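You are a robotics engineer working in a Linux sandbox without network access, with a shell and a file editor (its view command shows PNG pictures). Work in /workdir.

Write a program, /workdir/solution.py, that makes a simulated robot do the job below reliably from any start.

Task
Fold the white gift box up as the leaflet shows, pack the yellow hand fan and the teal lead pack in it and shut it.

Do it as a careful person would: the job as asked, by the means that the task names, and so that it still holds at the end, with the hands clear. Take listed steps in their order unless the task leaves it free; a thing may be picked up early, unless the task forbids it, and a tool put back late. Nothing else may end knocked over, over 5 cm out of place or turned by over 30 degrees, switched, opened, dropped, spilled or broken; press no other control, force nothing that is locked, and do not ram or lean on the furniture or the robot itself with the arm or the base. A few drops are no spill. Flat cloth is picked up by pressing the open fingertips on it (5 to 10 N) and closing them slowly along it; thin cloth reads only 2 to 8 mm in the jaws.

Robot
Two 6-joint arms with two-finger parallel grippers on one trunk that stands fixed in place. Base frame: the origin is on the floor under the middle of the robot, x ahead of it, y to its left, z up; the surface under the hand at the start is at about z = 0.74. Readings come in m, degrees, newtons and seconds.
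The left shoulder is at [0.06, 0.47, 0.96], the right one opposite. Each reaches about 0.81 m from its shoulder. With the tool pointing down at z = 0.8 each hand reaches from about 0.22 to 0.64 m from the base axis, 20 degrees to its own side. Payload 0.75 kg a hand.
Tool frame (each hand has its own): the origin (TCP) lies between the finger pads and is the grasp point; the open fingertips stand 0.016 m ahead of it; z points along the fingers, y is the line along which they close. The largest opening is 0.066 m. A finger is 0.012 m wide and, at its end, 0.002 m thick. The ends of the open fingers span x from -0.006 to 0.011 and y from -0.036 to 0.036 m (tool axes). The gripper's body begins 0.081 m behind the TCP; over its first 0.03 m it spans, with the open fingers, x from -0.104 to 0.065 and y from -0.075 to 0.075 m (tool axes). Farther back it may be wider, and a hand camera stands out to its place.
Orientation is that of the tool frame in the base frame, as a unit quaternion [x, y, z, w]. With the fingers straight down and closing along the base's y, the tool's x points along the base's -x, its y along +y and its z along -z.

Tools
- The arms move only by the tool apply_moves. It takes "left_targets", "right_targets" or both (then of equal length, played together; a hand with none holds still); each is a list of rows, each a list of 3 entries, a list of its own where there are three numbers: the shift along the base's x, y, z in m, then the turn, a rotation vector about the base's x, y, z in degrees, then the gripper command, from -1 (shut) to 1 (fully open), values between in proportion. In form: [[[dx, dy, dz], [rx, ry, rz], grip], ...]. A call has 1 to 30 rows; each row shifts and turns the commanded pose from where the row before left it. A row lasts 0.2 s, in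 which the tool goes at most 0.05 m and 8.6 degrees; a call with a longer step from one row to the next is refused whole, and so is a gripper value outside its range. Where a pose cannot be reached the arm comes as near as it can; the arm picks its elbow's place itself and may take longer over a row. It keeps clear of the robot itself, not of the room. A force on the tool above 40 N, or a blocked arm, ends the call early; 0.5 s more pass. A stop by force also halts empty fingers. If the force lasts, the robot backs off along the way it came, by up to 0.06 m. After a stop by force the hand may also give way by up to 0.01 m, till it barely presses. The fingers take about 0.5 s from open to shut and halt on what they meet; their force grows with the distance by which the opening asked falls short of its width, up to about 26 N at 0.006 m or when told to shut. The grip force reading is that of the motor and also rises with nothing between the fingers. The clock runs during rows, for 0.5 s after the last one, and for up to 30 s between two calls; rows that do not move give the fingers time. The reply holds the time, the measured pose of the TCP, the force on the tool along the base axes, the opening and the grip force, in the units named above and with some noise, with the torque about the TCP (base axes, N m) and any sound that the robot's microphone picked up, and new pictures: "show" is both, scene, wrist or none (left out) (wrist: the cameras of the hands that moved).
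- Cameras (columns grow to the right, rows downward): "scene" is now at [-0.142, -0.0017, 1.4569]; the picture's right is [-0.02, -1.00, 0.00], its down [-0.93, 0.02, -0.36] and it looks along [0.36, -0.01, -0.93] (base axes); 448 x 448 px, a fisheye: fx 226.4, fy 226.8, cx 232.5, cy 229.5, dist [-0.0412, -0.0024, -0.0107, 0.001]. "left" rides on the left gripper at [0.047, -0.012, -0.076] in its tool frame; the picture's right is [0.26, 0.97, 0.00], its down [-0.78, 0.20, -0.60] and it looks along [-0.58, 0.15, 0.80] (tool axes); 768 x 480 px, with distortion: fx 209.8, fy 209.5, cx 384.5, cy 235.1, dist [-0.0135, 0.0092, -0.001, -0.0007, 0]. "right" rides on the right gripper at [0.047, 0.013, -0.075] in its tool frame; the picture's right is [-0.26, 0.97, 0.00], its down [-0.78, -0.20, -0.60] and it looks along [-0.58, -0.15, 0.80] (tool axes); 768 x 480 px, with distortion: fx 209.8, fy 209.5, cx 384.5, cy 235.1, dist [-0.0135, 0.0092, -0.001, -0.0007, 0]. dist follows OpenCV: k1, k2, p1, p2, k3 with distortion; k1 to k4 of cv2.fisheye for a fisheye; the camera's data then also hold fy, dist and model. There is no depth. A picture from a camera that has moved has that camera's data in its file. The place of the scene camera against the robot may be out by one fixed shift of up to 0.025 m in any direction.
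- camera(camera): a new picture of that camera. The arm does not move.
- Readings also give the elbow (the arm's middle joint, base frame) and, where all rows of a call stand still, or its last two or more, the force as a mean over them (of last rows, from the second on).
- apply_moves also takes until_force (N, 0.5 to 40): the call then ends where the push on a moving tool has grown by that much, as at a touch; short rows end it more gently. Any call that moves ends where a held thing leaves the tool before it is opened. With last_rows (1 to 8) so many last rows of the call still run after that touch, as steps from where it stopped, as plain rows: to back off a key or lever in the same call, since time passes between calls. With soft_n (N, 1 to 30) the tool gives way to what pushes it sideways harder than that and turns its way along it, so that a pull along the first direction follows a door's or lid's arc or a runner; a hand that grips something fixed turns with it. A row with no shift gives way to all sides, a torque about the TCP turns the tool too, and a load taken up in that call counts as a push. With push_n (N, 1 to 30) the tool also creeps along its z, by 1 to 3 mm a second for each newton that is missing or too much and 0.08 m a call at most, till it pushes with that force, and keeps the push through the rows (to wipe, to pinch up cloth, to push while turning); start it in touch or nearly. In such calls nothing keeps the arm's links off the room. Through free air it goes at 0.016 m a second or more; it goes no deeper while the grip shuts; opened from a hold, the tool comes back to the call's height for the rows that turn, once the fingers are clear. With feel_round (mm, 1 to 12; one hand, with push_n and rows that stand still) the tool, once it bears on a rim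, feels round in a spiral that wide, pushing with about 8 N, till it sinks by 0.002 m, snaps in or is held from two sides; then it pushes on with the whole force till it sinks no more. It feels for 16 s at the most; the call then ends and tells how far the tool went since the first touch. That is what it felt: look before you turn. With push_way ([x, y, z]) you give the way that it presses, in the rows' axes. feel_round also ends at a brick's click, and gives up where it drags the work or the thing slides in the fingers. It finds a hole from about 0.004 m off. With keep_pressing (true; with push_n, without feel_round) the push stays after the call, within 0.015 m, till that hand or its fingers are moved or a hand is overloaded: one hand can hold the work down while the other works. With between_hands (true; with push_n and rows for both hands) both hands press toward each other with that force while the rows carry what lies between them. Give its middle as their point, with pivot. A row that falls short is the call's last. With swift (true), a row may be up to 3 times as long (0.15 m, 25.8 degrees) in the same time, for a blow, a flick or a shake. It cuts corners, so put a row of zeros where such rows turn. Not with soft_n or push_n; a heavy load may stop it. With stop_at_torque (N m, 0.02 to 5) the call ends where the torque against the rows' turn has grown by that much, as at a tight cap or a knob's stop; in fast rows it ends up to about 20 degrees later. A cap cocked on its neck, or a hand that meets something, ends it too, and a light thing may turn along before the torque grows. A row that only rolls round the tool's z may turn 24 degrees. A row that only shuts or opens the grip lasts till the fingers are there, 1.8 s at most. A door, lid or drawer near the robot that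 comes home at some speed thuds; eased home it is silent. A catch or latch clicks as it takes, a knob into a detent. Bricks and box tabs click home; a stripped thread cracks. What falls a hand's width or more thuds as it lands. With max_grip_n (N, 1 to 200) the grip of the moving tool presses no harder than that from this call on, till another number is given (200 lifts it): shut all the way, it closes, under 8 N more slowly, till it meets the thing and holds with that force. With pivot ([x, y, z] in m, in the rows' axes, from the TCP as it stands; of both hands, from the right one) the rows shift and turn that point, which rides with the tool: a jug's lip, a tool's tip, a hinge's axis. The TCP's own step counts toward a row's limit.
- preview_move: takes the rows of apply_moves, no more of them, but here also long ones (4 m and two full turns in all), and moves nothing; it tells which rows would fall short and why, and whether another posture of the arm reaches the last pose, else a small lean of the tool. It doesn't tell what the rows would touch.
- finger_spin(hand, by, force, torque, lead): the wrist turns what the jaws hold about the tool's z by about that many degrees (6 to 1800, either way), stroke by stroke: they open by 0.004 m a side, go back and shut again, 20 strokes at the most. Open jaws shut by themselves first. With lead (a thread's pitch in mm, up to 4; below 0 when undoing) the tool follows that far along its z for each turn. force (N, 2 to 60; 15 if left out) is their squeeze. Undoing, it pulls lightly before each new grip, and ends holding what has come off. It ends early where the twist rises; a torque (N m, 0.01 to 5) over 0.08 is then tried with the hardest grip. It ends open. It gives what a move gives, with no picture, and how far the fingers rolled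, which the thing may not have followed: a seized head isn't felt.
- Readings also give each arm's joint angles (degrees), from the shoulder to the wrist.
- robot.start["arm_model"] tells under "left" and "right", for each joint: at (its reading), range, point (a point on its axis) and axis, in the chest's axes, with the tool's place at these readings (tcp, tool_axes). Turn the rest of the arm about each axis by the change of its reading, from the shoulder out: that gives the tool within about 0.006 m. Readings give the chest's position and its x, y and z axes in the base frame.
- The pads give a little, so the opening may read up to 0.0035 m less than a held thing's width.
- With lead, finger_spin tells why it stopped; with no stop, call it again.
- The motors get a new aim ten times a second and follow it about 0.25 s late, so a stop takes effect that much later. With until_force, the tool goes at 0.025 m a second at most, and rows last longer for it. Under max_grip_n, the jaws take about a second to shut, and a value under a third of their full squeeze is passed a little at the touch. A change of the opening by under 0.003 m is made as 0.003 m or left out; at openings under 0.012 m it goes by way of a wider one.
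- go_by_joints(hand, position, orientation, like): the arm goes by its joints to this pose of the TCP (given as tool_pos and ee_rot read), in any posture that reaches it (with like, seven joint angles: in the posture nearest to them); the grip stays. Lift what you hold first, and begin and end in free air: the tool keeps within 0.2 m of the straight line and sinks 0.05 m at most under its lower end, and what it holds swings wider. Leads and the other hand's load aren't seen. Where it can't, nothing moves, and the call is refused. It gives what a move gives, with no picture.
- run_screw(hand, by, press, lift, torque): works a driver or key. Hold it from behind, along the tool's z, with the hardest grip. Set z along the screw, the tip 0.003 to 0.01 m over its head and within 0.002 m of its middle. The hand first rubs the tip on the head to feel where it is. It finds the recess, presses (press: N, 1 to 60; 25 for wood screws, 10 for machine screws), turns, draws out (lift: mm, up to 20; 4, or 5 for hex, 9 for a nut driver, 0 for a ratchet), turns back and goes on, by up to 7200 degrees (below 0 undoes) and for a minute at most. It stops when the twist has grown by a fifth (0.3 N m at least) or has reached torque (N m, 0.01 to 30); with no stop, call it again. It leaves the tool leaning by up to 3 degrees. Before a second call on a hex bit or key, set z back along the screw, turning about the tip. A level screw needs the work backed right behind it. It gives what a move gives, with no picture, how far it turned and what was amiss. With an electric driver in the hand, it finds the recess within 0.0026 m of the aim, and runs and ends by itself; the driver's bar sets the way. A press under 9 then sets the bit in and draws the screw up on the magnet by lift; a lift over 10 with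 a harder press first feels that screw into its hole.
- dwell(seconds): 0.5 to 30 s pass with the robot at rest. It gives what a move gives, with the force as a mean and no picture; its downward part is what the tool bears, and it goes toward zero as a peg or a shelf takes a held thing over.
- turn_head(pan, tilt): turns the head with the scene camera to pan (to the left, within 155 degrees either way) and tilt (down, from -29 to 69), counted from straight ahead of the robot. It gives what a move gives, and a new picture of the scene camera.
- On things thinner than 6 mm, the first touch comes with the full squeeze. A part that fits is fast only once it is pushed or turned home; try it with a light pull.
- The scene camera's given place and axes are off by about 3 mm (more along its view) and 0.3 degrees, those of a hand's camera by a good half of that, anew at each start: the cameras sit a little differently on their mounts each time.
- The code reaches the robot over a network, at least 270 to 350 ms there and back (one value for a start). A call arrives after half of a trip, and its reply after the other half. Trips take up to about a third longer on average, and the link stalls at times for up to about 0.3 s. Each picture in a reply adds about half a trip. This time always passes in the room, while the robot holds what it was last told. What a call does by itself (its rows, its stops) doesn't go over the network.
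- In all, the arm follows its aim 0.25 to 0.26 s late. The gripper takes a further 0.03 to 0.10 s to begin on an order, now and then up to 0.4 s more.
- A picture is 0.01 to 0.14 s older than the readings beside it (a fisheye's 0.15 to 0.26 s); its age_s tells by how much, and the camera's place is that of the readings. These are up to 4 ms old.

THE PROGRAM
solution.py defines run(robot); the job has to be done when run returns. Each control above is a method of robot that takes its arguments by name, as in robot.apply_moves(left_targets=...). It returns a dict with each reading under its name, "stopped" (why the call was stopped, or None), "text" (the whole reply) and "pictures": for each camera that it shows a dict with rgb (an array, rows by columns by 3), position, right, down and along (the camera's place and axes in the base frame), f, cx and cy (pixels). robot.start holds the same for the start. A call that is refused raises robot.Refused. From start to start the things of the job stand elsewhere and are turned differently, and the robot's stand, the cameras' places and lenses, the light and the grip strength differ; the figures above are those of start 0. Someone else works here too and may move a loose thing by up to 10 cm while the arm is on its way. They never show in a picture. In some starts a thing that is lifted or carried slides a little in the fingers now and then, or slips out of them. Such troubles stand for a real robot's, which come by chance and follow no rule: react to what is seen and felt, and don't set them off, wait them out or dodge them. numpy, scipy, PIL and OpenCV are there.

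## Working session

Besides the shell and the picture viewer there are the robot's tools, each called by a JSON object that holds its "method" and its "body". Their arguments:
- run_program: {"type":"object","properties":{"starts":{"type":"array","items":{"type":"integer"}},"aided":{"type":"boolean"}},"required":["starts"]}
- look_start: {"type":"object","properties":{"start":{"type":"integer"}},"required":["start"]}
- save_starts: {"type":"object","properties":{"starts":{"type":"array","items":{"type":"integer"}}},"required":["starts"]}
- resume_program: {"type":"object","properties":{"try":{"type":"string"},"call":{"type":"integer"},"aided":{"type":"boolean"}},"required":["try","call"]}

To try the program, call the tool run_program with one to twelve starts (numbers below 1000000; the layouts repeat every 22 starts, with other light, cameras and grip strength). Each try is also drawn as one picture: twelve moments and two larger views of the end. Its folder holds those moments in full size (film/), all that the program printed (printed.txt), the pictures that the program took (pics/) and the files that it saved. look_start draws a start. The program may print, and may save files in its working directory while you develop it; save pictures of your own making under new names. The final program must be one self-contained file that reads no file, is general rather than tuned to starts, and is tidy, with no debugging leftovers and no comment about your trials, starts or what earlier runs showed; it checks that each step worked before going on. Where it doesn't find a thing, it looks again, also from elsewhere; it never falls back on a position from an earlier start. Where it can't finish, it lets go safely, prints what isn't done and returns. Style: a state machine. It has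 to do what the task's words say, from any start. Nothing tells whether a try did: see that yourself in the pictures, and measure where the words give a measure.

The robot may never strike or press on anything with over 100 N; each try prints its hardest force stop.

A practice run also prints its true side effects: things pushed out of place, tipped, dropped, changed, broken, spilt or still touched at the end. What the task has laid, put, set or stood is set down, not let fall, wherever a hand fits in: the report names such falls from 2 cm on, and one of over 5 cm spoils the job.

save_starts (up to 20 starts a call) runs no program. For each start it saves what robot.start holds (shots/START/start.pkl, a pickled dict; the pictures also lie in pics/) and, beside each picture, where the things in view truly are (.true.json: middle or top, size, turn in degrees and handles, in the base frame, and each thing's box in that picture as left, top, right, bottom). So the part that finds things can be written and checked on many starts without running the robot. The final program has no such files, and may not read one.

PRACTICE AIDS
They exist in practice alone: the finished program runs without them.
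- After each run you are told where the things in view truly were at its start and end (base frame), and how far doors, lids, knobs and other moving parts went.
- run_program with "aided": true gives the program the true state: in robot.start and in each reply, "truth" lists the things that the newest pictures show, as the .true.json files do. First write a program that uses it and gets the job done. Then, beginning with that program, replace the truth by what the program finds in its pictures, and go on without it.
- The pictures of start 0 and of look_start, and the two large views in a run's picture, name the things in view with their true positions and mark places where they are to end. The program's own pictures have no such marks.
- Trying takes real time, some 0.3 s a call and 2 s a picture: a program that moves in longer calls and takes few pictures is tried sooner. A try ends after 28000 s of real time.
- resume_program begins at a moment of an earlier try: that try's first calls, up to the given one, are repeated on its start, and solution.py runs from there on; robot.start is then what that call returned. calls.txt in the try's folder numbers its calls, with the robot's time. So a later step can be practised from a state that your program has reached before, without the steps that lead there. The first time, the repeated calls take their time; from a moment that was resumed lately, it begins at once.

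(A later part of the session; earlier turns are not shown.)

```bash
cd /workdir/dev; cat p1_arm.py p2_box.py
```

```text
"""Fold the white gift box, pack the hand fan and the lead pack in it, and shut it."""
import cv2
import numpy as np
from scipy.spatial.transform import Rotation

# ---------------------------------------------------------------- geometry and kinematics
# Lengths are in mm and angles in degrees throughout; only the robot's own calls use metres.

HANDS = ('left', 'right')
SIDE = {'left': 1, 'right': -1}
OTHER = {'left': 'right', 'right': 'left'}
TABLE = 740.0
UP = np.array([0.0, 0.0, 1.0])
TIP = np.array([2.5, 0.0, 16.0])            # middle of the shut fingertips in the tool frame
UPPER_ARM = np.array([59.55, 0.0, 300.0])
FOREARM, WRIST = 300.0, 199.8
JOINT_MIN = np.array([-175, -104, 14, -175, -105, -175])
JOINT_MAX = np.array([175, 70, 178, 175, 126, 175])


def sin(a):
    return np.sin(np.radians(a))


def cos(a):
    return np.cos(np.radians(a))


def atan2(y, x):
    return np.degrees(np.arctan2(y, x))


def wrap(a):
    return (a + 180) % 360 - 180


def unit(v):
    v = np.asarray(v, float)
    return v / (np.linalg.norm(v, axis=-1, keepdims=True) + 1e-12)


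def rot_x(a):
    return np.array([[1, 0, 0], [0, cos(a), -sin(a)], [0, sin(a), cos(a)]])


def rot_y(a):
    return np.array([[cos(a), 0, sin(a)], [0, 1, 0], [-sin(a), 0, cos(a)]])


def rot_z(a):
    return np.array([[cos(a), -sin(a), 0], [sin(a), cos(a), 0], [0, 0, 1]])


def to_matrix(v):
    return Rotation.from_rotvec(v, degrees=True).as_matrix()


def to_vector(R):
    return Rotation.from_matrix(R).as_rotvec(degrees=True)


def tool_axes(along, closing):
    """Tool orientation with the fingers along one direction and closing as near as can be along another."""
    z = unit(along)
    y = unit(closing - z * np.dot(closing, z))
    return np.array([np.cross(y, z), y, z]).T


def shoulder(hand):
    return np.array([60.0, 470.0 * SIDE[hand], 960.0])


def chain(hand, q):
    """Elbow, wrist, tool orientation and the six joint axes."""
    s = SIDE[hand]
    waist = rot_z(-s * q[0])
    upper = waist @ rot_y(q[1])
    fore = upper @ rot_y(q[2])
    rolled = fore @ rot_z(-s * q[3])
    R = rolled @ rot_y(q[4]) @ rot_z(-s * q[5])
    elbow = shoulder(hand) + upper @ UPPER_ARM
    axes = [-s * UP, waist[:, 1], waist[:, 1], -s * fore[:, 2], rolled[:, 1], -s * R[:, 2]]
    return elbow, elbow + fore[:, 2] * FOREARM, R, axes


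def forward(hand, q):
    _, wrist, R, _ = chain(hand, q)
    return wrist + R[:, 2] * WRIST, R


def inverse(hand, p, R, near=None):
    """Joint angles for a TCP pose, with the wrist bent as at `near` or else down; None if it is out of reach."""
    s = SIDE[hand]
    w = p - R[:, 2] * WRIST - shoulder(hand)
    upper, offset = np.linalg.norm(UPPER_ARM), atan2(UPPER_ARM[0], UPPER_ARM[2])
    c = (w @ w - upper ** 2 - FOREARM ** 2) / (2 * upper * FOREARM)
    if abs(c) > 1:
        return None
    bend, waist = np.degrees(np.arccos(c)), atan2(w[1], w[0])
    lift = atan2(np.hypot(w[0], w[1]), w[2]) - atan2(FOREARM * sin(bend), upper + FOREARM * c) - offset
    M = (rot_z(waist) @ rot_y(lift + bend + offset)).T @ R
    pitch = np.degrees(np.arccos(np.clip(M[2, 2], -1, 1)))
    roll, spin = -s * atan2(M[1, 2], M[0, 2]), -s * atan2(M[2, 1], -M[2, 0])
    arm = [-s * waist, lift, bend + offset]
    postures = [np.array(arm + [roll, pitch, spin]), np.array(arm + [wrap(roll + 180), -pitch, wrap(spin + 180)])]
    return postures[0] if near is None else min(postures, key=lambda q: np.abs(q - near).sum())


def motor_aim(hand, q, lean):
    """The aim under which the soft joints come to rest at q; lean (-1 to 1) is the way each one last turned."""
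    elbow, wrist, R, axes = chain(hand, q)
    origins = [shoulder(hand)] * 2 + [elbow] + [wrist] * 3
    weights = (((origins[0] + elbow) / 2, 7.8, 2), ((elbow + wrist) / 2, 7.8, 3), (wrist + R[:, 2] * 80, 8.8, 6))
    load = np.array([sum(axes[j] @ np.cross(at - origins[j], -UP) * n for at, n, upto in weights if j < upto)
                     for j in range(6)]) / 1000
    friction = np.array([0.11, 0.15 + 0.14 * abs(load[1]), 0.33, 0.13, 0.23, 0.18])
    return q + friction * lean - load * [0, 0.19, 0.13, 0.6, 0.3, 0]


# ---------------------------------------------------------------- the box
# Box frame: origin under the middle of the floor, x toward the lid, y to the left.

CARD = 1.5
HALF_W, HALF_L, HEIGHT = 53.5, 118.2, 75.0


def _panels():
    """name -> (parent, point on the hinge, way the flat panel runs from the hinge, outline)."""
    def both(half):
        return half + [(x, -y) for x, y in half[::-1]]

    ear = [(126.5, 116), (124.5, 139), (112.5, 164), (58, 164), (55.3, 160), (55.3, 116)]
    wing = [(229, 110), (204, 175.5), (175, 175.5), (158, 165), (146, 152), (136, 137), (131, 123), (129.5, 110)]
    panels = {
        'floor': (None, (0, 0), (0, 0), both([(-53.5, 118.2), (53.5, 118.2)])),
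        'front': ('floor', (-53.5, 0), (-1, 0), both([(-128.5, 116), (-53.5, 116)])),
        'back': ('floor', (53.5, 0), (1, 0), both([(53.5, 116), (128.5, 116)])),
        'lid': ('back', (128.5, 0), (1, 0), both([(128.5, 110), (233, 110)])),
        'flap': ('lid', (233, 0), (1, 0), both([(233, 106.5), (281, 106.5), (296, 100), (302.5, 85)])),
    }
    for hand, s in SIDE.items():
        for name, parent, y, outline in (
                ('front ear', 'front', 116, [(-x, y) for x, y in ear]),
                ('back ear', 'back', 116, ear),
                ('wing', 'lid', 110, wing),
                ('outer', 'floor', 118.2, [(-54, 118.2), (-54, 193.3), (54, 193.3), (54, 118.2)]),
                ('top', hand + ' outer', 193.3, [(-51.5, 193.3), (-51.5, 198), (51.5, 198), (51.5, 193.3)]),
                ('inner', hand + ' top', 198, [(-51, 198), (-48.5, 271.5), (48.5, 271.5), (51, 198)])):
            panels[hand + ' ' + name] = (parent, (0, s * y), (0, s), [(x, s * y) for x, y in outline])
    return {name: (parent, np.array([*hinge, 0.0]), np.array([*out, 0.0]), np.array(outline, float))
            for name, (parent, hinge, out, outline) in panels.items()}


PANELS = _panels()
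NAMES = list(PANELS)
FOLDS = NAMES[1:]


def _edge_samples():
    """Points along the panels' edges: panel number, place, outward direction and whether it is a cut edge."""
    rows = []
    for i, (parent, hinge, out, outline) in enumerate(PANELS.values()):
        children = [p for p in PANELS.values() if p[0] == NAMES[i]]
        for a, b in zip(outline, np.roll(outline, -1, axis=0)):
            length = np.linalg.norm(b - a)
            normal = unit([b[1] - a[1], a[0] - b[0]])
            normal *= np.sign(normal @ (a - outline.mean(0)))
            if length < 10:
                continue
            for t in np.arange(3, length - 2, 5) / length:
                at = a + t * (b - a)
                crease = any(abs((at - h[:2]) @ o[:2]) < 0.5 and o.any() for _, h, o, _ in children + [PANELS[NAMES[i]]])
                notch = at[0] < -128 and abs(at[1]) < 12
                tab = abs(at[1]) > 271 and 17 < abs(at[0]) < 39
                if not notch and not tab:
                    rows.append((i, *at, *normal, not crease))
    rows = np.array(rows)
    flat = np.zeros((len(rows), 1))
    return rows[:, 0].astype(int), np.c_[rows[:, 1:3], flat], np.c_[rows[:, 3:5], flat], rows[:, 5] > 0


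EDGE_PANEL, EDGE_AT, EDGE_OUT, EDGE_CUT = _edge_samples()


def lineage(name):
    return [name] + lineage(PANELS[name][0]) if name else []


CARRIES = np.array([[fold in lineage(name) for fold in FOLDS] for name in NAMES])


class Box:
    """Where the box lies (x, y, yaw) and how far each crease is folded."""

    def __init__(self, place, folds=None):
        self.place = np.array(place, float)
        self.folds = dict(folds or dict.fromkeys(FOLDS, 0.0))

    def copy(self):
        return Box(self.place, self.folds)

    @property
    def axes(self):
        return rot_z(self.place[2])

    def point(self, x, y, z):
        return self.axes @ [x, y, z] + [self.place[0], self.place[1], TABLE]

    def local(self, p):
        return (p - self.point(0, 0, 0)) @ self.axes

    def frames(self):
        """name -> (R, t) that takes a point of the flat blank's middle plane to the room."""
        frames = {'floor': (self.axes, self.point(0, 0, CARD / 2))}
        for name in FOLDS:
            parent, hinge, out, _ = PANELS[name]
            R, t = frames[parent]
            turn = (rot_y(-out[0] * self.folds[name]) if out[0] else rot_x(out[1] * self.folds[name]))
            frames[name] = (R @ turn, t + R @ (hinge - turn @ hinge))
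        return frames


def first_hit(frames, origin, through):
    """How far each ray from origin goes till it meets card, as a share of the way to its point `through`."""
    nearest = np.full(len(through), np.inf)
    for name, (R, t) in frames.items():
        start, way = (origin - t) @ R, (through - origin) @ R
        share = -start[2] / np.where(np.abs(way[:, 2]) < 1e-9, 1e-9, way[:, 2])
        at = start[:2] + share[:, None] * way[:, :2]
        outline = PANELS[name][3]
        side = np.roll(outline, -1, axis=0) - outline
        cross = side[:, 0] * (at[:, 1:] - outline[:, 1]) - side[:, 1] * (at[:, :1] - outline[:, 0])
        inside = ((cross >= 0).all(1) | (cross <= 0).all(1)) & (share > 0)
        nearest = np.where(inside, np.minimum(nearest, share), nearest)
    return nearest
```

```bash
cd /workdir/dev; cat p3_see.py p4_move.py
```

```text
# ---------------------------------------------------------------- seeing

def is_mat(c):
    return (c[..., 1] > 1.3 * c[..., 0] + 3) & (c[..., 1] > 1.02 * c[..., 2]) & (c[..., 0] < 95)


def is_card(c, white):
    return (c[..., 0] > 0.78 * c[..., 1]) & (c[..., 2] > 0.68 * c[..., 1]) & (c[..., 1] > 0.36 * white)


class View:
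    """One picture, with the camera's pose as it was read and as it is reckoned to be."""

    def __init__(self, name, reply):
        picture = reply['pictures'][name]
        self.name, self.lens = name, picture
        self.rgb = cv2.GaussianBlur(np.asarray(picture['rgb'], np.float32), (0, 0), 0.7)
        u, _, v = np.linalg.svd(np.array([picture['right'], picture['down'], picture['along']]).T)
        self.read = (np.array(picture['position']) * 1000, u @ v)
        self.at, self.axes = self.read
        self.joints = joint_readings(reply, name) if name in HANDS else None
        self.slack = np.zeros(6)
        self.white = 170.0

    def corrected(self, error):
        """The camera's pose, given the errors of the joints' zeros and of its mount."""
        at, axes = self.read
        if self.joints is None:
            return at + error[:3], to_matrix(error[3:]) @ axes
        p0, R0 = forward(self.name, self.joints)
        p, R = forward(self.name, self.joints + error[:6])
        return p + R @ ((at - p0) @ R0 + error[6:9]), R @ to_matrix(error[9:]) @ R0.T @ axes

    def locate(self, error):
        at, axes = self.corrected(error)
        self.at, self.axes = at + self.slack[:3], to_matrix(self.slack[3:]) @ axes

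    def pixels(self, points):
        return self.through_lens((np.asarray(points) - self.at) @ self.axes)

    def through_lens(self, q):
        d = self.lens['dist']
        if self.lens['model'] == 'fisheye':
            r = np.hypot(q[..., 0], q[..., 1]) + 1e-9
            angle = np.arctan2(r, q[..., 2])
            k = angle * np.polyval([d[3], d[2], d[1], d[0], 1], angle ** 2) / r
            x, y = q[..., 0] * k, q[..., 1] * k
        else:
            depth = np.maximum(q[..., 2], 0.01)
            a, b = q[..., 0] / depth, q[..., 1] / depth
            r2 = np.minimum(a * a + b * b, 9)
            k = np.polyval([d[4], d[1], d[0], 1], r2)
            x = a * k + 2 * d[2] * a * b + d[3] * (r2 + 2 * a * a)
            y = b * k + d[2] * (r2 + 2 * b * b) + 2 * d[3] * a * b
        return np.stack([self.lens['cx'] + self.lens['f'] * x, self.lens['cy'] + self.lens['fy'] * y], -1)

    def colours(self, pixels):
        pixels = np.clip(pixels, -50, 2000).astype(np.float32)
        return cv2.remap(self.rgb, pixels[..., 0], pixels[..., 1], cv2.INTER_LINEAR)

    def from_above(self, xs, ys, height):
        x, y = np.meshgrid(xs, ys, indexing='ij')
        return self.colours(self.pixels(np.stack([x, y, np.full_like(x, TABLE + height)], -1)))


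def joint_readings(reply, hand):
    return np.array(reply[hand + '_joint angles'])[[0, 1, 3, 4, 5, 6]]


def find_blank(view):
    """Rough place of the flat blank in a picture of the scene camera, or None."""
    step, reach = 4.0, 85
    xs, ys = np.arange(-200, 1000, step), np.arange(-700, 700, step)
    top = view.from_above(xs, ys, CARD)
    mat = is_mat(top)
    card = is_card(top, 170) & (cv2.blur(mat.astype(np.float32), (61, 61)) > 0.03)
    evidence = card.astype(np.float32) - mat
    best = (0.45, None)
    for yaw in range(-180, 180, 3):
        shape = np.zeros((2 * reach + 1, 2 * reach + 1), np.uint8)
        for *_, outline in PANELS.values():
            cv2.fillPoly(shape, [np.round((outline @ rot_z(yaw)[:2, :2].T)[:, ::-1] / step + reach).astype(np.int32)], 1)
        pattern = 2.0 * shape - cv2.dilate(shape, np.ones((13, 13)))
        score = cv2.matchTemplate(evidence, pattern.astype(np.float32), cv2.TM_CCORR) / np.abs(pattern).sum()
        i, j = np.unravel_index(score.argmax(), score.shape)
        if score[i, j] > best[0]:
            best = (score[i, j], Box([xs[i + reach], ys[j + reach], yaw]))
    return best[1]


def fingertip_pixels(views):
    """The near corners of the two open fingertips, from several pictures of one hand's camera."""
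    view = views[0]
    lightest = np.max([v.rgb[..., 1] for v in views], axis=0)
    found = []
    for s in (1, -1):
        guess = np.round(fingertip_guess(view, s, np.zeros(12))).astype(int)
        patch = lightest[guess[1] - 16:guess[1] + 17, guess[0] - 16:guess[0] + 17]
        patch = cv2.resize(patch, None, fx=4, fy=4, interpolation=cv2.INTER_LINEAR)
        dark, light = np.percentile(patch, (4, 70))
        v, u = np.nonzero(patch < (dark + light) / 2)
        outward = (-0.7 * s, -0.7) if s * SIDE[view.name] < 0 else (-0.25 * s, -0.97)
        k = np.argmax(u * outward[0] + v * outward[1])
        clear = light > 2.2 * dark and 4 < u[k] < 128 and 4 < v[k] < 128
        found.append(guess - 16 + (np.array([u[k], v[k]]) + 0.5) / 4 - 0.5 if clear else None)
    return found


def fingertip_guess(view, s, error):
    p, R = forward(view.name, view.joints + error[:6])
    at, axes = view.corrected(error)
    return view.through_lens((p + R @ [8.5, 33.0 * s, 16.0] - at) @ axes)


def model_edges(view, frames):
    """The edge samples in view: their numbers, places, pixels, pixel normals, and whether card lies behind."""
    R = np.array([frames[name][0] for name in NAMES])[EDGE_PANEL]
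    at = np.einsum('nij,nj->ni', R, EDGE_AT) + np.array([frames[name][1] for name in NAMES])[EDGE_PANEL]
    out, face = np.einsum('nij,nj->ni', R, EDGE_OUT), R[:, :, 2]
    facing = (face * unit(view.at - at)).sum(1)
    at = at + face * np.sign(facing)[:, None] * CARD / 2
    pixel = view.pixels(at)
    along = unit(view.pixels(at + np.cross(face, out)) - pixel)
    normal = view.pixels(at + out) - pixel
    normal = unit(normal - along * (normal * along).sum(1)[:, None])
    height, width = view.rgb.shape[:2]
    distance = np.linalg.norm(at - view.at, axis=1)
    seen = ((np.abs(facing) > 0.12) & ((at - view.at) @ view.axes[:, 2] > 0.3 * distance)
            & (pixel > 4).all(1) & (pixel < [width - 5, height - 5]).all(1))
    k = np.nonzero(seen)[0]
    aside = unit(out[k] - unit(at[k] - view.at) * (out[k] * unit(at[k] - view.at)).sum(1)[:, None]) * 3
    hidden = first_hit(frames, view.at, at[k]) < 1 - 8 / distance[k]
    behind = first_hit(frames, view.at, at[k] + aside) < np.inf
    k, behind = k[~hidden], behind[~hidden]
    return k, at[k], pixel[k], normal[k], behind


def match_edges(view, frames, reach):
    """For each edge sample, where the picture shows the edge: number, place, normal and miss in pixels."""
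    k, at, pixel, normal, behind = model_edges(view, frames)
    k, at, pixel, normal = k[~behind], at[~behind], pixel[~behind], normal[~behind]
    if not len(k):
        return k, at, normal, np.zeros(0)
    steps = np.arange(-reach - 4, reach + 4.1, 0.5)
    profile = view.colours(pixel[:, None] + steps[:, None] * normal[:, None])
    drop = profile[:, 6:-10, 0] - profile[:, 10:-6, 0]
    drop *= is_card(profile[:, :-16], view.white) & is_mat(profile[:, 16:])
    rows, best = np.arange(len(k)), drop.argmax(1)
    good = (drop[rows, best] > 15) & (best > 0) & (best < drop.shape[1] - 1)
    best = np.clip(best, 1, drop.shape[1] - 2)
    a, b, c = drop[rows, best - 1], drop[rows, best], drop[rows, best + 1]
    miss = steps[8:-8][best] + 0.25 * (a - c) / np.minimum(a - 2 * b + c, -1e-6) * ((a > 0) & (c > 0))
    return k[good], at[good], normal[good], miss[good]


class Sight:
    """Fits the box model to pictures, and learns on the way how far the arms and cameras are out."""

    PRIOR = {'left': [1.5, 1.5, 1.5, 3, 3, 3, 2, 2, 2, 0.25, 0.25, 0.25], 'scene': [15, 15, 15, 0.3, 0.3, 0.3]}
    PRIOR['right'] = PRIOR['left']
    SLACK = np.array([0.7, 0.7, 0.7, 0.12, 0.12, 0.12])

    def __init__(self):
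        self.error = {name: np.zeros(len(prior)) for name, prior in self.PRIOR.items()}
        self.fingertips = {}

    def _camera_slope(self, view):
        """How the camera's pose changes with each error."""
        error = self.error[view.name]
        at, axes = view.corrected(error)
        moved = [view.corrected(error + 0.01 * e) for e in np.eye(len(error))]
        return np.array([np.r_[a - at, to_vector(R @ axes.T)] for a, R in moved]).T / 0.01

    def _fingertip_rows(self, hand):
        view, found = self.fingertips[hand]
        error = self.error[hand]
        for s, pixel in zip((1, -1), found):
            if pixel is not None:
                guess = fingertip_guess(view, s, error)
                yield np.array([fingertip_guess(view, s, error + 0.01 * e) - guess for e in np.eye(12)]).T / 0.01, pixel - guess

    def fit(self, views, box, reaches, place_doubt=(30, 30, 10), fold_doubt=None, learn=False):
        """Moves box onto the pictures. Gives the edge points that agree, per panel."""
        start, fold_doubt = box.copy(), fold_doubt or {}
        names = list(self.PRIOR) if learn else []
        doubt = [place_doubt, [fold_doubt.get(name, 0.01) for name in FOLDS]]
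        doubt += [self.PRIOR[name] for name in names] + [self.SLACK] * len(views)
        ends = np.cumsum([len(d) for d in doubt])
        span = [slice(end - len(d), end) for end, d in zip(ends, doubt)]
        weight = 1 / np.concatenate(doubt) ** 2
        for reach in reaches:
            off = [box.place - start.place, [box.folds[name] - start.folds[name] for name in FOLDS]]
            off = np.concatenate(off + [self.error[name] for name in names] + [v.slack for v in views])
            frames, slopes, misses, panels = box.frames(), [], [], []
            for view, own in zip(views, span[-len(views):]):
                view.locate(self.error[view.name])
                k, at, normal, miss = match_edges(view, frames, reach)
                pixel = view.pixels(at)
                shift = np.stack([((view.pixels(at + 0.1 * e) - pixel) * normal).sum(1) / 0.1 for e in np.eye(3)], 1)

                def turn(centre):
                    return np.radians(np.cross(at - centre, shift))

                slope = np.zeros((len(k), len(off)))
                slope[:, :3] = np.c_[shift[:, :2], turn(box.point(0, 0, 0))[:, 2]]
                for j, name in enumerate(FOLDS):
                    R, t = frames[name]
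                    axis = R @ np.cross(PANELS[name][2], UP)
                    slope[:, 3 + j] = turn(R @ PANELS[name][1] + t) @ axis * CARRIES[EDGE_PANEL[k], j]
                slope[:, own] = -np.c_[shift, turn(view.at)]
                if learn:
                    slope[:, span[2 + names.index(view.name)]] = slope[:, own] @ self._camera_slope(view)
                slopes.append(slope), misses.append(miss), panels.append(EDGE_PANEL[k])
            slope, miss, panels = np.vstack(slopes), np.concatenate(misses), np.concatenate(panels)
            fixed, pull = np.diag(weight), -weight * off
            for hand in self.fingertips if learn else ():
                block = span[2 + names.index(hand)]
                for rows, gap in self._fingertip_rows(hand):
                    fixed[block, block] += rows.T @ rows / 0.7 ** 2
                    pull[block] += rows.T @ gap / 0.7 ** 2
            step = np.zeros(len(off))
            for scale in np.geomspace(reach, max(reach / 8, 0.6), 6):
                trust = 1 / (1 + ((miss - slope @ step) / scale) ** 2) ** 2
                step = np.linalg.solve(fixed + (slope.T * trust) @ slope, pull + slope.T @ (trust * miss))
            box.place += step[:3]
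            for name, change in zip(FOLDS, step[span[1]]):
                box.folds[name] += change
            for name, block in zip(names, span[2:]):
                self.error[name] = self.error[name] + step[block]
            for view, own in zip(views, span[-len(views):]):
                view.slack = view.slack + step[own]
        for view in views:
            view.locate(self.error[view.name])
        agree = panels[np.abs(miss - slope @ step) < 1.2]
        return {name: int((agree == i).sum()) for i, name in enumerate(NAMES)}


# ---------------------------------------------------------------- moving

class Trouble(Exception):
    """A step did not go as it should."""


class Pose:
    """Middle of the fingertips, tool axes, opening of the jaws, and the force that the tips are to exert."""

    def __init__(self, tip, axes, gap=0.0, force=(0, 0, 0)):
        self.tip, self.axes, self.gap, self.force = np.array(tip, float), axes, gap, np.array(force, float)

    def but(self, by=(0, 0, 0), **changes):
        pose = Pose(**{**vars(self), **changes})
        pose.tip = pose.tip + by
        return pose

    def toward(self, goal, share):
        turn = to_matrix(to_vector(goal.axes @ self.axes.T) * share)
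        return Pose(self.tip + (goal.tip - self.tip) * share, turn @ self.axes,
                    self.gap + (goal.gap - self.gap) * share, self.force + (goal.force - self.force) * share)

    def joints(self, hand, near=None):
        return inverse(hand, self.tip - self.axes @ TIP, self.axes, near)


def levers(hand, q):
    """Torque about each joint (N m) for each newton at the fingertips."""
    elbow, wrist, R, axes = chain(hand, q)
    tip = wrist + R @ (TIP + [0, 0, WRIST])
    return np.cross(axes, tip - np.array([shoulder(hand)] * 2 + [elbow] + [wrist] * 3)) / 1000


class Arms:
    """Moves the fingertips to true poses, allowing for the soft joints and the errors of their readings."""

    STIFFNESS = np.radians([43, 265, 227, 10, 37, 10])      # N m a degree
    FRICTION = np.array([0.1, 4.6, 1.3, 0.04, 0.15, 0.04])  # N m

    def __init__(self, robot):
        self.robot, self.reply, self.sight = robot, robot.start, Sight()
        self.aim, self.goal, self.lean = {}, {}, {}
        self.trim = {hand: np.zeros(6) for hand in HANDS}
        for hand in HANDS:
            self.take_over(hand, self.gap(hand))

    def call(self, control, **arguments):
        reply = getattr(self.robot, control)(**arguments)
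        self.reply = {**self.reply, 'pictures': {}, **reply}
        return self.reply

    def read_pose(self, hand):
        return np.array(self.reply[hand + '_tool_pos']) * 1000, Rotation.from_quat(self.reply[hand + '_ee_rot']).as_matrix()

    def offsets(self, hand):
        return self.sight.error[hand][:6]

    def joints(self, hand):
        q = joint_readings(self.reply, hand)
        exact = inverse(hand, *self.read_pose(hand), q)
        return (q if exact is None or np.abs(exact - q).max() > 2 else exact) + self.offsets(hand)

    def gap(self, hand):
        return self.reply[hand + '_width'] * 1000

    def pose(self, hand):
        p, R = forward(hand, self.joints(hand))
        return Pose(p + R @ TIP, R, self.gap(hand))

    def felt(self, hand):
        """The force that the fingertips exert, from how far the joints have given way."""
        q = self.joints(hand) - self.offsets(hand)
        aim = inverse(hand, *self.aim[hand], q)
        torque = (aim - self.trim[hand] - motor_aim(hand, q, self.lean[hand])) * self.STIFFNESS
        return np.linalg.lstsq(levers(hand, q) / self.FRICTION[:, None], torque / self.FRICTION, rcond=None)[0]

    def take_over(self, hand, gap):
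        self.aim[hand], self.goal[hand], self.lean[hand] = self.read_pose(hand), self.pose(hand).but(gap=gap), np.zeros(6)

    def jump(self, hand, pose):
        """Goes to a pose in free air by the joints."""
        q = pose.joints(hand)
        p, R = forward(hand, q - self.offsets(hand))
        self.call('go_by_joints', hand=hand, position=(p / 1000).tolist(), orientation=Rotation.from_matrix(R).as_quat().tolist())
        self.take_over(hand, self.goal[hand].gap)
        self.aim[hand] = (p, R)

    def _row(self, hand, pose, q):
        """The row that takes the aim on to pose, and the joints there."""
        after = pose.joints(hand, q)
        if after is None:
            raise Trouble(f'the {hand} hand cannot reach {pose.tip.round()}')
        self.lean[hand] = np.clip(self.lean[hand] + (after - q) / 0.04, -1, 1)
        aim = motor_aim(hand, after - self.offsets(hand), self.lean[hand]) + self.trim[hand]
        p, R = forward(hand, aim + levers(hand, after) @ pose.force / self.STIFFNESS)
        shift, turn = p - self.aim[hand][0], to_vector(R @ self.aim[hand][1].T)
        share = min(1, 49 / (np.linalg.norm(shift) + 1e-9), 8.5 / (np.linalg.norm(turn) + 1e-9))
        self.aim[hand] = (self.aim[hand][0] + shift * share, to_matrix(turn * share) @ self.aim[hand][1])
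        return [(shift * share / 1000).tolist(), (turn * share).tolist(), float(np.clip(pose.gap / 33 - 1, -1, 1))], after

    def move(self, paths, step=30, turn=7, rest=0, show='none', **options):
        """Takes each hand in paths through its poses, by at most step mm and turn degrees in 0.2 s."""
        paths = {hand: path if isinstance(path, list) else [path] for hand, path in paths.items()}
        rows = {hand: [] for hand in paths}
        q = {hand: self.goal[hand].joints(hand, self.joints(hand)) for hand in paths}
        for i in range(max(map(len, paths.values()))):
            legs = {hand: (self.goal[hand], path[min(i, len(path) - 1)]) for hand, path in paths.items()}
            count = 1 + int(max(max(np.linalg.norm(b.tip - a.tip) / step, np.linalg.norm(b.force - a.force) / 4,
                                    np.linalg.norm(to_vector(b.axes @ a.axes.T)) / turn) for a, b in legs.values()) - 1e-6)
            for hand, (a, b) in legs.items():
                for k in range(1, count + 1):
                    row, q[hand] = self._row(hand, a.toward(b, k / count), q[hand])
                    rows[hand].append(row)
                self.goal[hand] = b
        for hand in paths:
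            rows[hand] += [[[0, 0, 0], [0, 0, 0], rows[hand][-1][2]]] * rest
        total = len(rows[hand])
        for first in range(0, total, 30):
            targets = {hand + '_targets': rows[hand][first:first + 30] for hand in paths}
            self.call('apply_moves', show=show if first + 30 >= total else 'none', **targets, **options)
            if self.reply['stopped'] or 'out of reach' in self.reply['text']:
                for hand in paths:
                    self.take_over(hand, self.goal[hand].gap)
                return False
        return True

    def settle(self, *hands):
        """In free air: learns what the joints fall short by, and makes up for it from now on."""
        for hand in hands:
            q = self.joints(hand)
            self.trim[hand] = self.trim[hand] + 0.7 * (self.goal[hand].joints(hand, q) - q)

    def view(self, camera):
        if camera not in self.reply['pictures']:
            self.call('camera', camera=camera)
        view = View(camera, self.reply)
        view.locate(self.sight.error[camera])
        return view
```

```bash
cd /workdir/dev; cat p5_hands.py p6_job.py dbg.py
```

```text
# ---------------------------------------------------------------- working on the box
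# Places and directions are given in the box's frame for the left hand, and mirrored for the right.

X, Y = np.array([1.0, 0.0, 0.0]), np.array([0.0, 1.0, 0.0])
OPEN = 66.0


def lean(inward=0, ahead=0):
    """The way the fingers point: down, but turned toward the other hand and toward the lid."""
    return rot_x(-inward) @ rot_y(-ahead) @ -UP


def arc(hinge, out, angle, radius):
    """The point at that radius on a panel that lay along `out` and has been folded up by angle."""
    return hinge + (out * cos(angle) + UP * sin(angle)) * radius


class Hands(Arms):
    """Poses and small moves at the box."""

    def __init__(self, robot):
        super().__init__(robot)
        self.box = None
        self.headroom = 120.0

    def mirror(self, hand):
        return self.box.axes * [1, SIDE[hand], 1]

    def local(self, hand, point):
        return self.box.local(point) * [1, SIDE[hand], 1]

    def at(self, hand, point, along=-UP, closing=Y, gap=0, finger=0, force=(0, 0, 0), frame=None):
        """A pose with the point between the fingertips, or at the one on the side `finger` (1 or -1) of closing."""
        R, origin = frame or (self.box.axes, self.box.point(0, 0, 0))
        M = R * [1, SIDE[hand], 1]
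        axes = tool_axes(M @ along, M @ closing * SIDE[hand])
        return Pose(origin + M @ point - axes[:, 1] * SIDE[hand] * finger * gap / 2, axes, gap, self.mirror(hand) @ force)

    def overhead(self, hand, pose):
        """The pose raised over everything on the table, and drawn in as far as the arm needs."""
        pose = pose.but(tip=[*pose.tip[:2], max(pose.tip[2], TABLE + self.headroom)], force=(0, 0, 0))
        while (q := pose.joints(hand)) is None or q[2] < 36:
            pose = pose.but(unit(shoulder(hand) - pose.tip) * [8, 8, 0])
        return pose

    def travel(self, goals, **options):
        """Takes each hand up, across by its joints, and down to its goal."""
        paths = {}
        for hand, goal in goals.items():
            ends = [self.overhead(hand, pose) for pose in (self.goal[hand], goal)]
            a, b = (pose.joints(hand) for pose in ends)
            paths[hand] = [ends[0]]
            for share in np.linspace(0, 1, 5)[1:]:
                p, R = forward(hand, a + (b - a) * share)
                paths[hand].append(self.overhead(hand, Pose(p + R @ TIP, R, goal.gap)))
            paths[hand].append(goal)
        self.sure(self.move(paths, step=45, turn=8.3, **options))

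    def sure(self, moved):
        if not moved:
            raise Trouble('a move was stopped: ' + str(self.reply['stopped']))

    def aside(self, hand):
        """A pose out of the other hand's way, with the box in the camera's view."""
        return self.at(hand, [-10, 235, self.headroom + 20], lean(15), Y + 0.6 * X, OPEN)

    def hold(self, hand, x, y, force, along, closing=Y):
        """Presses the box on the table with the shut fingertips."""
        pose = self.at(hand, [x, y, CARD + 1.5], along, closing)
        self.travel({hand: pose.but(8 * UP)})
        self.settle(hand)
        self.sure(self.move({hand: [pose, pose.but(force=-force * UP)]}, step=4))

    def let_go(self, hand):
        """Lifts a hand that holds the box down and takes it aside."""
        pose = self.pose(hand).but(gap=self.goal[hand].gap)
        self.sure(self.move({hand: [pose, pose.but(15 * UP), self.overhead(hand, pose)]}))
        self.travel({hand: self.aside(hand)}, rest=1, show='wrist')

    def scoop(self, hand, hinge, out, length, push, tilt=8):
        """Lifts a flat panel by its edge with the pad of one open finger. Gives a maker of poses on its arc."""
        hinge = np.array([*hinge, 0.0])

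        def finger(angle, radius, push=0, down=0):
            force = -arc(0, out, angle, push) - down * UP
            return self.at(hand, arc(hinge, out, angle, radius), -arc(0, out, 90 - tilt, 1), out, OPEN, 1, force)

        def where():
            pose = self.pose(hand)
            return self.local(hand, pose.tip + pose.axes[:, 1] * SIDE[hand] * OPEN / 2) - hinge

        self.travel({hand: finger(0, length + 3.5).but(8 * UP)})
        self.settle(hand)
        self.sure(self.move({hand: [finger(0, length + 3.5), finger(0, length + 3.5, down=2.5)]}, step=4))
        self.sure(self.move({hand: finger(0, length, push + 1.5, 2)}, rest=2))
        self.note('edge', where())
        hinge = hinge + where() @ UP * UP + np.clip(where() @ out - length, -2, 2) * out
        path = [finger(0, length, push + 1, 1)] + [finger(angle, length, push) for angle in (0, 3, 15, 27, 39, 51, 63, 75)]
        self.sure(self.move({hand: path}))
        return finger

    def look(self, cameras, doubt=None, place=(20, 20, 8)):
        """Fits the box's place, and the folds named in doubt, to new pictures."""
        views = [self.view(camera) for camera in cameras]
        return self.sight.fit(views, self.box, (25, 15, 8, 4, 3), place, doubt)

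    def note(self, *what):
        pass


# ---------------------------------------------------------------- the job

WORK_X = 390.0      # the box stands this far ahead, so that the front wall clears the robot's trunk


class Job(Hands):

    def survey(self):
        for hand in HANDS:
            self.jump(hand, Pose([330, SIDE[hand] * 330, 960], rot_z(-SIDE[hand] * 45) @ tool_axes(-UP, Y), OPEN))
        self.call('turn_head', pan=0, tilt=62)
        views = [self.view('scene')]
        self.box = find_blank(views[0])
        middle = np.clip(self.box.place[1], -60, 60)
        for x, y, z, inward, ahead, spin in ((330, 200, 900, 0, 0, 80), (420, 130, 880, 35, 20, 40),
                                             (380, 130, 860, 10, -10, 0), (310, 130, 850, 30, 0, 50)):
            self.move({hand: Pose([x, middle + s * y, z], rot_x(-s * inward) @ rot_y(-ahead) @ rot_z(-s * spin) @ tool_axes(-UP, Y), OPEN)
                       for hand, s in SIDE.items()}, rest=1, show='wrist')
            views += [self.view(hand) for hand in HANDS]
        for hand in HANDS:
            own = [view for view in views if view.name == hand]
            self.sight.fingertips[hand] = (own[0], fingertip_pixels(own))
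        self.sight.fit(views, self.box, (40, 30, 20, 12, 6, 3, 3), learn=True)
        for hand in HANDS:
            self.goal[hand] = self.pose(hand).but(gap=OPEN)

    def crease_wing(self, hand):
        """Scoops a wing off the table and irons it onto the lid, so that it stands up by itself."""
        finger = self.scoop(hand, (190, 110), Y, 65.5, 3)
        self.sure(self.move({hand: [finger(angle, 42) for angle in (98, 120, 140, 158)] + [finger(172, 42, down=3)]}, step=12, rest=1))
        self.sure(self.move({hand: [finger(150, 46), finger(125, 62), finger(105, 85), finger(85, 105)]}, step=20, rest=2, show='wrist'))
        self.box.folds[hand + ' wing'] = 92

    def wing_grip(self, hand, back=0, lid=0, gap=0, out=0, force=(0, 0, 0), wing=80, place=None):
        """The pose that holds a wing, with the back wall at one angle and the lid at another to the table."""
        box = Box(self.box.place if place is None else place, {**self.box.folds, 'back': back, 'lid': lid - back, hand + ' wing': wing})
        along = -X * sin(15) - Y * cos(15)
        self.shape = box
        return self.at(hand, [186, 140, 0] - along * out, along, -UP, gap, 0, force, box.frames()[hand + ' wing'])

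    def pinch_wing(self, hand, back=0, lid=0):
        self.travel({hand: self.wing_grip(hand, back, lid, 50, 55, wing=88)})
        self.sure(self.move({hand: [self.wing_grip(hand, back, lid, 50, wing=88), self.wing_grip(hand, back, lid, wing=88)]}, step=15, rest=3))
        if self.gap(hand) < 0.4:
            raise Trouble(f'the {hand} wing is not in the jaws')

    def carry(self, hand, place, back=0, lid=0):
        places = [self.box.place + (np.array(place) - self.box.place) * share for share in np.linspace(0, 1, 5)]
        self.sure(self.move({hand: [self.wing_grip(hand, back, lid, place=p) for p in places]}, step=10, turn=3, rest=1))
        self.box.place = places[-1]

    def wings(self):
        hand = self.near = 'left' if self.box.place[2] > 0 else 'right'
        other = OTHER[hand]
        self.travel({hand: self.aside(hand)})
        self.hold(other, 30, 10, 15, lean(28, 8))
        self.crease_wing(hand)
        self.pinch_wing(hand)
        self.let_go(other)
        self.carry(hand, [np.clip(self.box.place[0], 262, 310), 0, 0])
        self.travel({other: self.aside(other)}, rest=1, show='wrist')
        self.look([other])
        self.move({hand: self.wing_grip(hand, wing=68, force=-12 * UP)}, step=6, turn=4)
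        self.crease_wing(other)
        self.move({hand: self.wing_grip(hand)}, step=6, turn=4)

    def back_wall(self):
        hand, other = self.near, OTHER[self.near]

        def grip(back, lid, bend=0, press=0):
            force = (UP * cos(back) - X * sin(back)) * bend - arc(0, X, back, press)
            return self.wing_grip(hand, back, lid, force=force)

        self.hold(other, 30, 10, 12, lean(28, 8))
        self.sure(self.move({hand: [grip(20, 15, 1.3), grip(55, 35, 2, 1), grip(40, 35)]}, step=10, turn=4))
        self.let_go(other)
        self.carry(hand, [360, 0, 0], 40, 35)
        self.box.folds.update(back=35, lid=0)
        self.look(HANDS, {'back': 8, 'lid': 8})
        self.hold(other, -38, 35, 14, lean(15), -X)
        path = [grip(70, 30, 2.5, 2), grip(100, 25, 2.5, 3), grip(130, 20, 2.5, 3), grip(150, 18, 2.5, 1), grip(166, 16, 4)]
        for p in path:
            self.sure(self.move({hand: p}, step=8, turn=4, rest=1))
        self.sure(self.move({hand: [grip(145, 14, 1.8), grip(120, 12, 1), grip(92, 8)]}, step=10, rest=1))
        self.let_go(other)
        self.carry(hand, [WORK_X + 12, 0, 0], 92, 8)
        self.sure(self.move({hand: grip(100, 8)}, step=10, rest=1))
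        self.sure(self.move({hand: [self.wing_grip(hand, 100, 8, 40, wing=88), self.wing_grip(hand, 100, 8, 40, 70, wing=88)]}, step=15))
        self.headroom = 175
        self.travel({hand: self.aside(hand) for hand in HANDS}, rest=1, show='wrist')
        self.box.folds.update({'back': 90, 'lid': -80, 'left back ear': -22, 'right back ear': -22})
        self.look(HANDS, {'back': 8, 'lid': 8, 'left wing': 8, 'right wing': 8, 'left back ear': 10, 'right back ear': 10})

    def front_wall(self):
        hand, other = 'right', 'left'
        self.hold(other, 34, 22, 15, lean(26, 8), -X)
        finger = self.scoop(hand, (-53.5, 24), -X, 75, 3.5, tilt=5)
        hinge = np.array([-53.5, 48, 0])

        def pusher(angle, radius=58, gap=0, down=0):
            self.shape = Box(self.box.place, {**self.box.folds, 'front': min(angle, 165)})
            return self.at(hand, arc(hinge, -X, angle, radius) - arc(0, -X, angle + 90, 3), lean(18, 8), -X, gap, 1, -down * UP)

        self.sure(self.move({hand: [pusher(85, 62, 30)] + [pusher(angle) for angle in (100, 120, 140, 155)] + [pusher(168, down=3)]}, step=10, rest=1))
        self.sure(self.move({hand: [pusher(145), pusher(120), pusher(95), pusher(70, 70)]}, step=12))
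        self.box.folds['front'] = 88
        self.travel({hand: self.aside(hand)}, rest=1, show='wrist')
        self.let_go(other)
        self.look(HANDS, {'front': 8, 'back': 8, 'lid': 8})


import pickle,time,traceback,sys
np.set_printoptions(precision=1,suppress=True,linewidth=200)
def short(n): return n if ' ' not in n else ''.join(w[0] for w in n.split())
TN={'back wall':'back','front wall':'front','lid':'lid','tuck flap':'flap'}
for _h in HANDS:
    for a,b in(('front ear','front ear'),('back ear','back ear'),('lid wing','wing'),('outer wall','outer'),('wall top','top'),('inner wall','inner')): TN[_h+' '+a]=_h+' '+b
def caller():
    f=sys._getframe(2); n=[]
    while f and len(n)<2:
        if f.f_code.co_name not in('move','call','sure','view','_row','note','<dictcomp>','<listcomp>','body','run','<module>'): n.append(f.f_code.co_name[:10])
        f=f.f_back
    return '<'.join(n)
class Dbg(Job):
    SKIP=('robot','reply','log','sight','goal','box','t0','n0','quiet','mute','shape','tt','last','tag')
    def __init__(s,robot):
        s.n0=0; s.log=[]; s.tag=''; s.quiet=False; s.mute=False; s.tf={}; s.tb=None; s.last={}; s.tt={}; s.gauge=np.zeros(3)
        Job.__init__(s,robot); s.t0=time.time(); s.truth(robot.start)
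    def truth(s,r):
        for t in r.get('truth') or []:
            n=t['name'].replace('white gift box','').strip(); s.tt[n]=t
            if 'now' in t: s.tf[TN.get(n,n)]=t['now']
            if n=='': s.tb=(round(t['centre'][0]*1000),round(t['centre'][1]*1000),t['yaw']+90,t.get('tilt'))
    def changes(s):
        now={short(k):round(v) for k,v in s.tf.items()}; now['box']=s.tb
        d={k:v for k,v in now.items() if (v!=s.last.get(k) if k=='box' else abs(v-s.last.get(k,0))>1)}; s.last.update(d)
        return ' '.join('%s=%s'%kv for kv in sorted(d.items())).replace(', ',',')
    def note(s,*a): print('  .',*a)
    def call(s,control,**a):
        r=Job.call(s,control,**a); s.truth(r); s.tag=caller()
        s.log.append(dict(tag=s.tag,control=control,r=r,goal={h:vars(g) for h,g in s.goal.items()},error=dict(s.sight.error),tf=dict(s.tf),tb=s.tb,tt=dict(s.tt),n=s.n0+len(s.log)+1,gauge=s.gauge,state=pickle.dumps(s.state())))
        snd=[l for l in r['text'].split('\n') if 'sound' in l or 'click' in l or 'hear' in l or 'reach' in l]
        if snd or r['stopped']: print('  !!',s.n0+len(s.log),r['stopped'],snd)
        return r
    def move(s,paths,**k):
        ok=Job.move(s,paths,**k); c=s.changes() if s.tb else ''; t=''
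        for h in paths:
            if s.box is None: break
            p=s.pose(h); e=(p.tip-s.goal[h].tip)@s.mirror(h)
            if not s.quiet and('travel' not in s.tag or np.abs(e).max()>6): t+=' %s e%s'%(h[0],e.round().astype(int))+(' w%.1f'%p.gap if s.goal[h].gap<10 and p.gap>.3 else '')
        if t or(c and not s.mute): print('#%d'%(s.n0+len(s.log)),s.tag+t,'|',c)
        return ok
    def survey(s):
        q=s.quiet; s.quiet=True; r=Job.survey(s); s.quiet=q
        if s.tb: s.gauge=s.box.place-s.tb[:3]
        print('box',s.box.place,'gauge',s.gauge); return r
    def look(s,cameras,doubt=None,*a,**k):
        n=Job.look(s,cameras,doubt,*a,**k)
        if s.log: s.log[-1]['state']=pickle.dumps(s.state())
        print('  look',s.n0+len(s.log),'t%.0f'%s.reply['time_s'],s.box.place.round(),'err',s.box.place-s.gauge-s.tb[:3] if s.tb else '',sum(n.values()),' '.join('%s=%.0f/%.0f(%d)'%(short(f),s.box.folds[f],s.tf.get(f,np.nan),n[f]) for f in doubt or {})); return n
    def state(s):
        d={k:v for k,v in vars(s).items() if k not in s.SKIP}
        d.update(goal={h:vars(g) for h,g in s.goal.items()},error=s.sight.error,box=s.box and vars(s.box)); return d
    def restore(s,blob,n):
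        import base64
        d=pickle.loads(base64.b64decode(blob)); s.n0=n
        s.goal={h:Pose(**g) for h,g in d.pop('goal').items()}; s.sight.error=d.pop('error'); s.box=Box(**d.pop('box')); vars(s).update(d); s.changes()
    def done(s):
        if s.log: s.log[-1]['state']=pickle.dumps(s.state())
        pickle.dump(s.log,open('log.pkl','wb')); print('real %.0f'%(time.time()-s.t0),s.tb,' '.join('%s=%.0f'%(short(n),v) for n,v in sorted(s.tf.items()) if abs(v)>1))
def run(robot):
    m=Dbg(robot)
    if 'STATE' in globals(): m.restore(*STATE)
    try: body(m)
    except Exception: print(traceback.format_exc()[-500:])
    finally: m.done()
```

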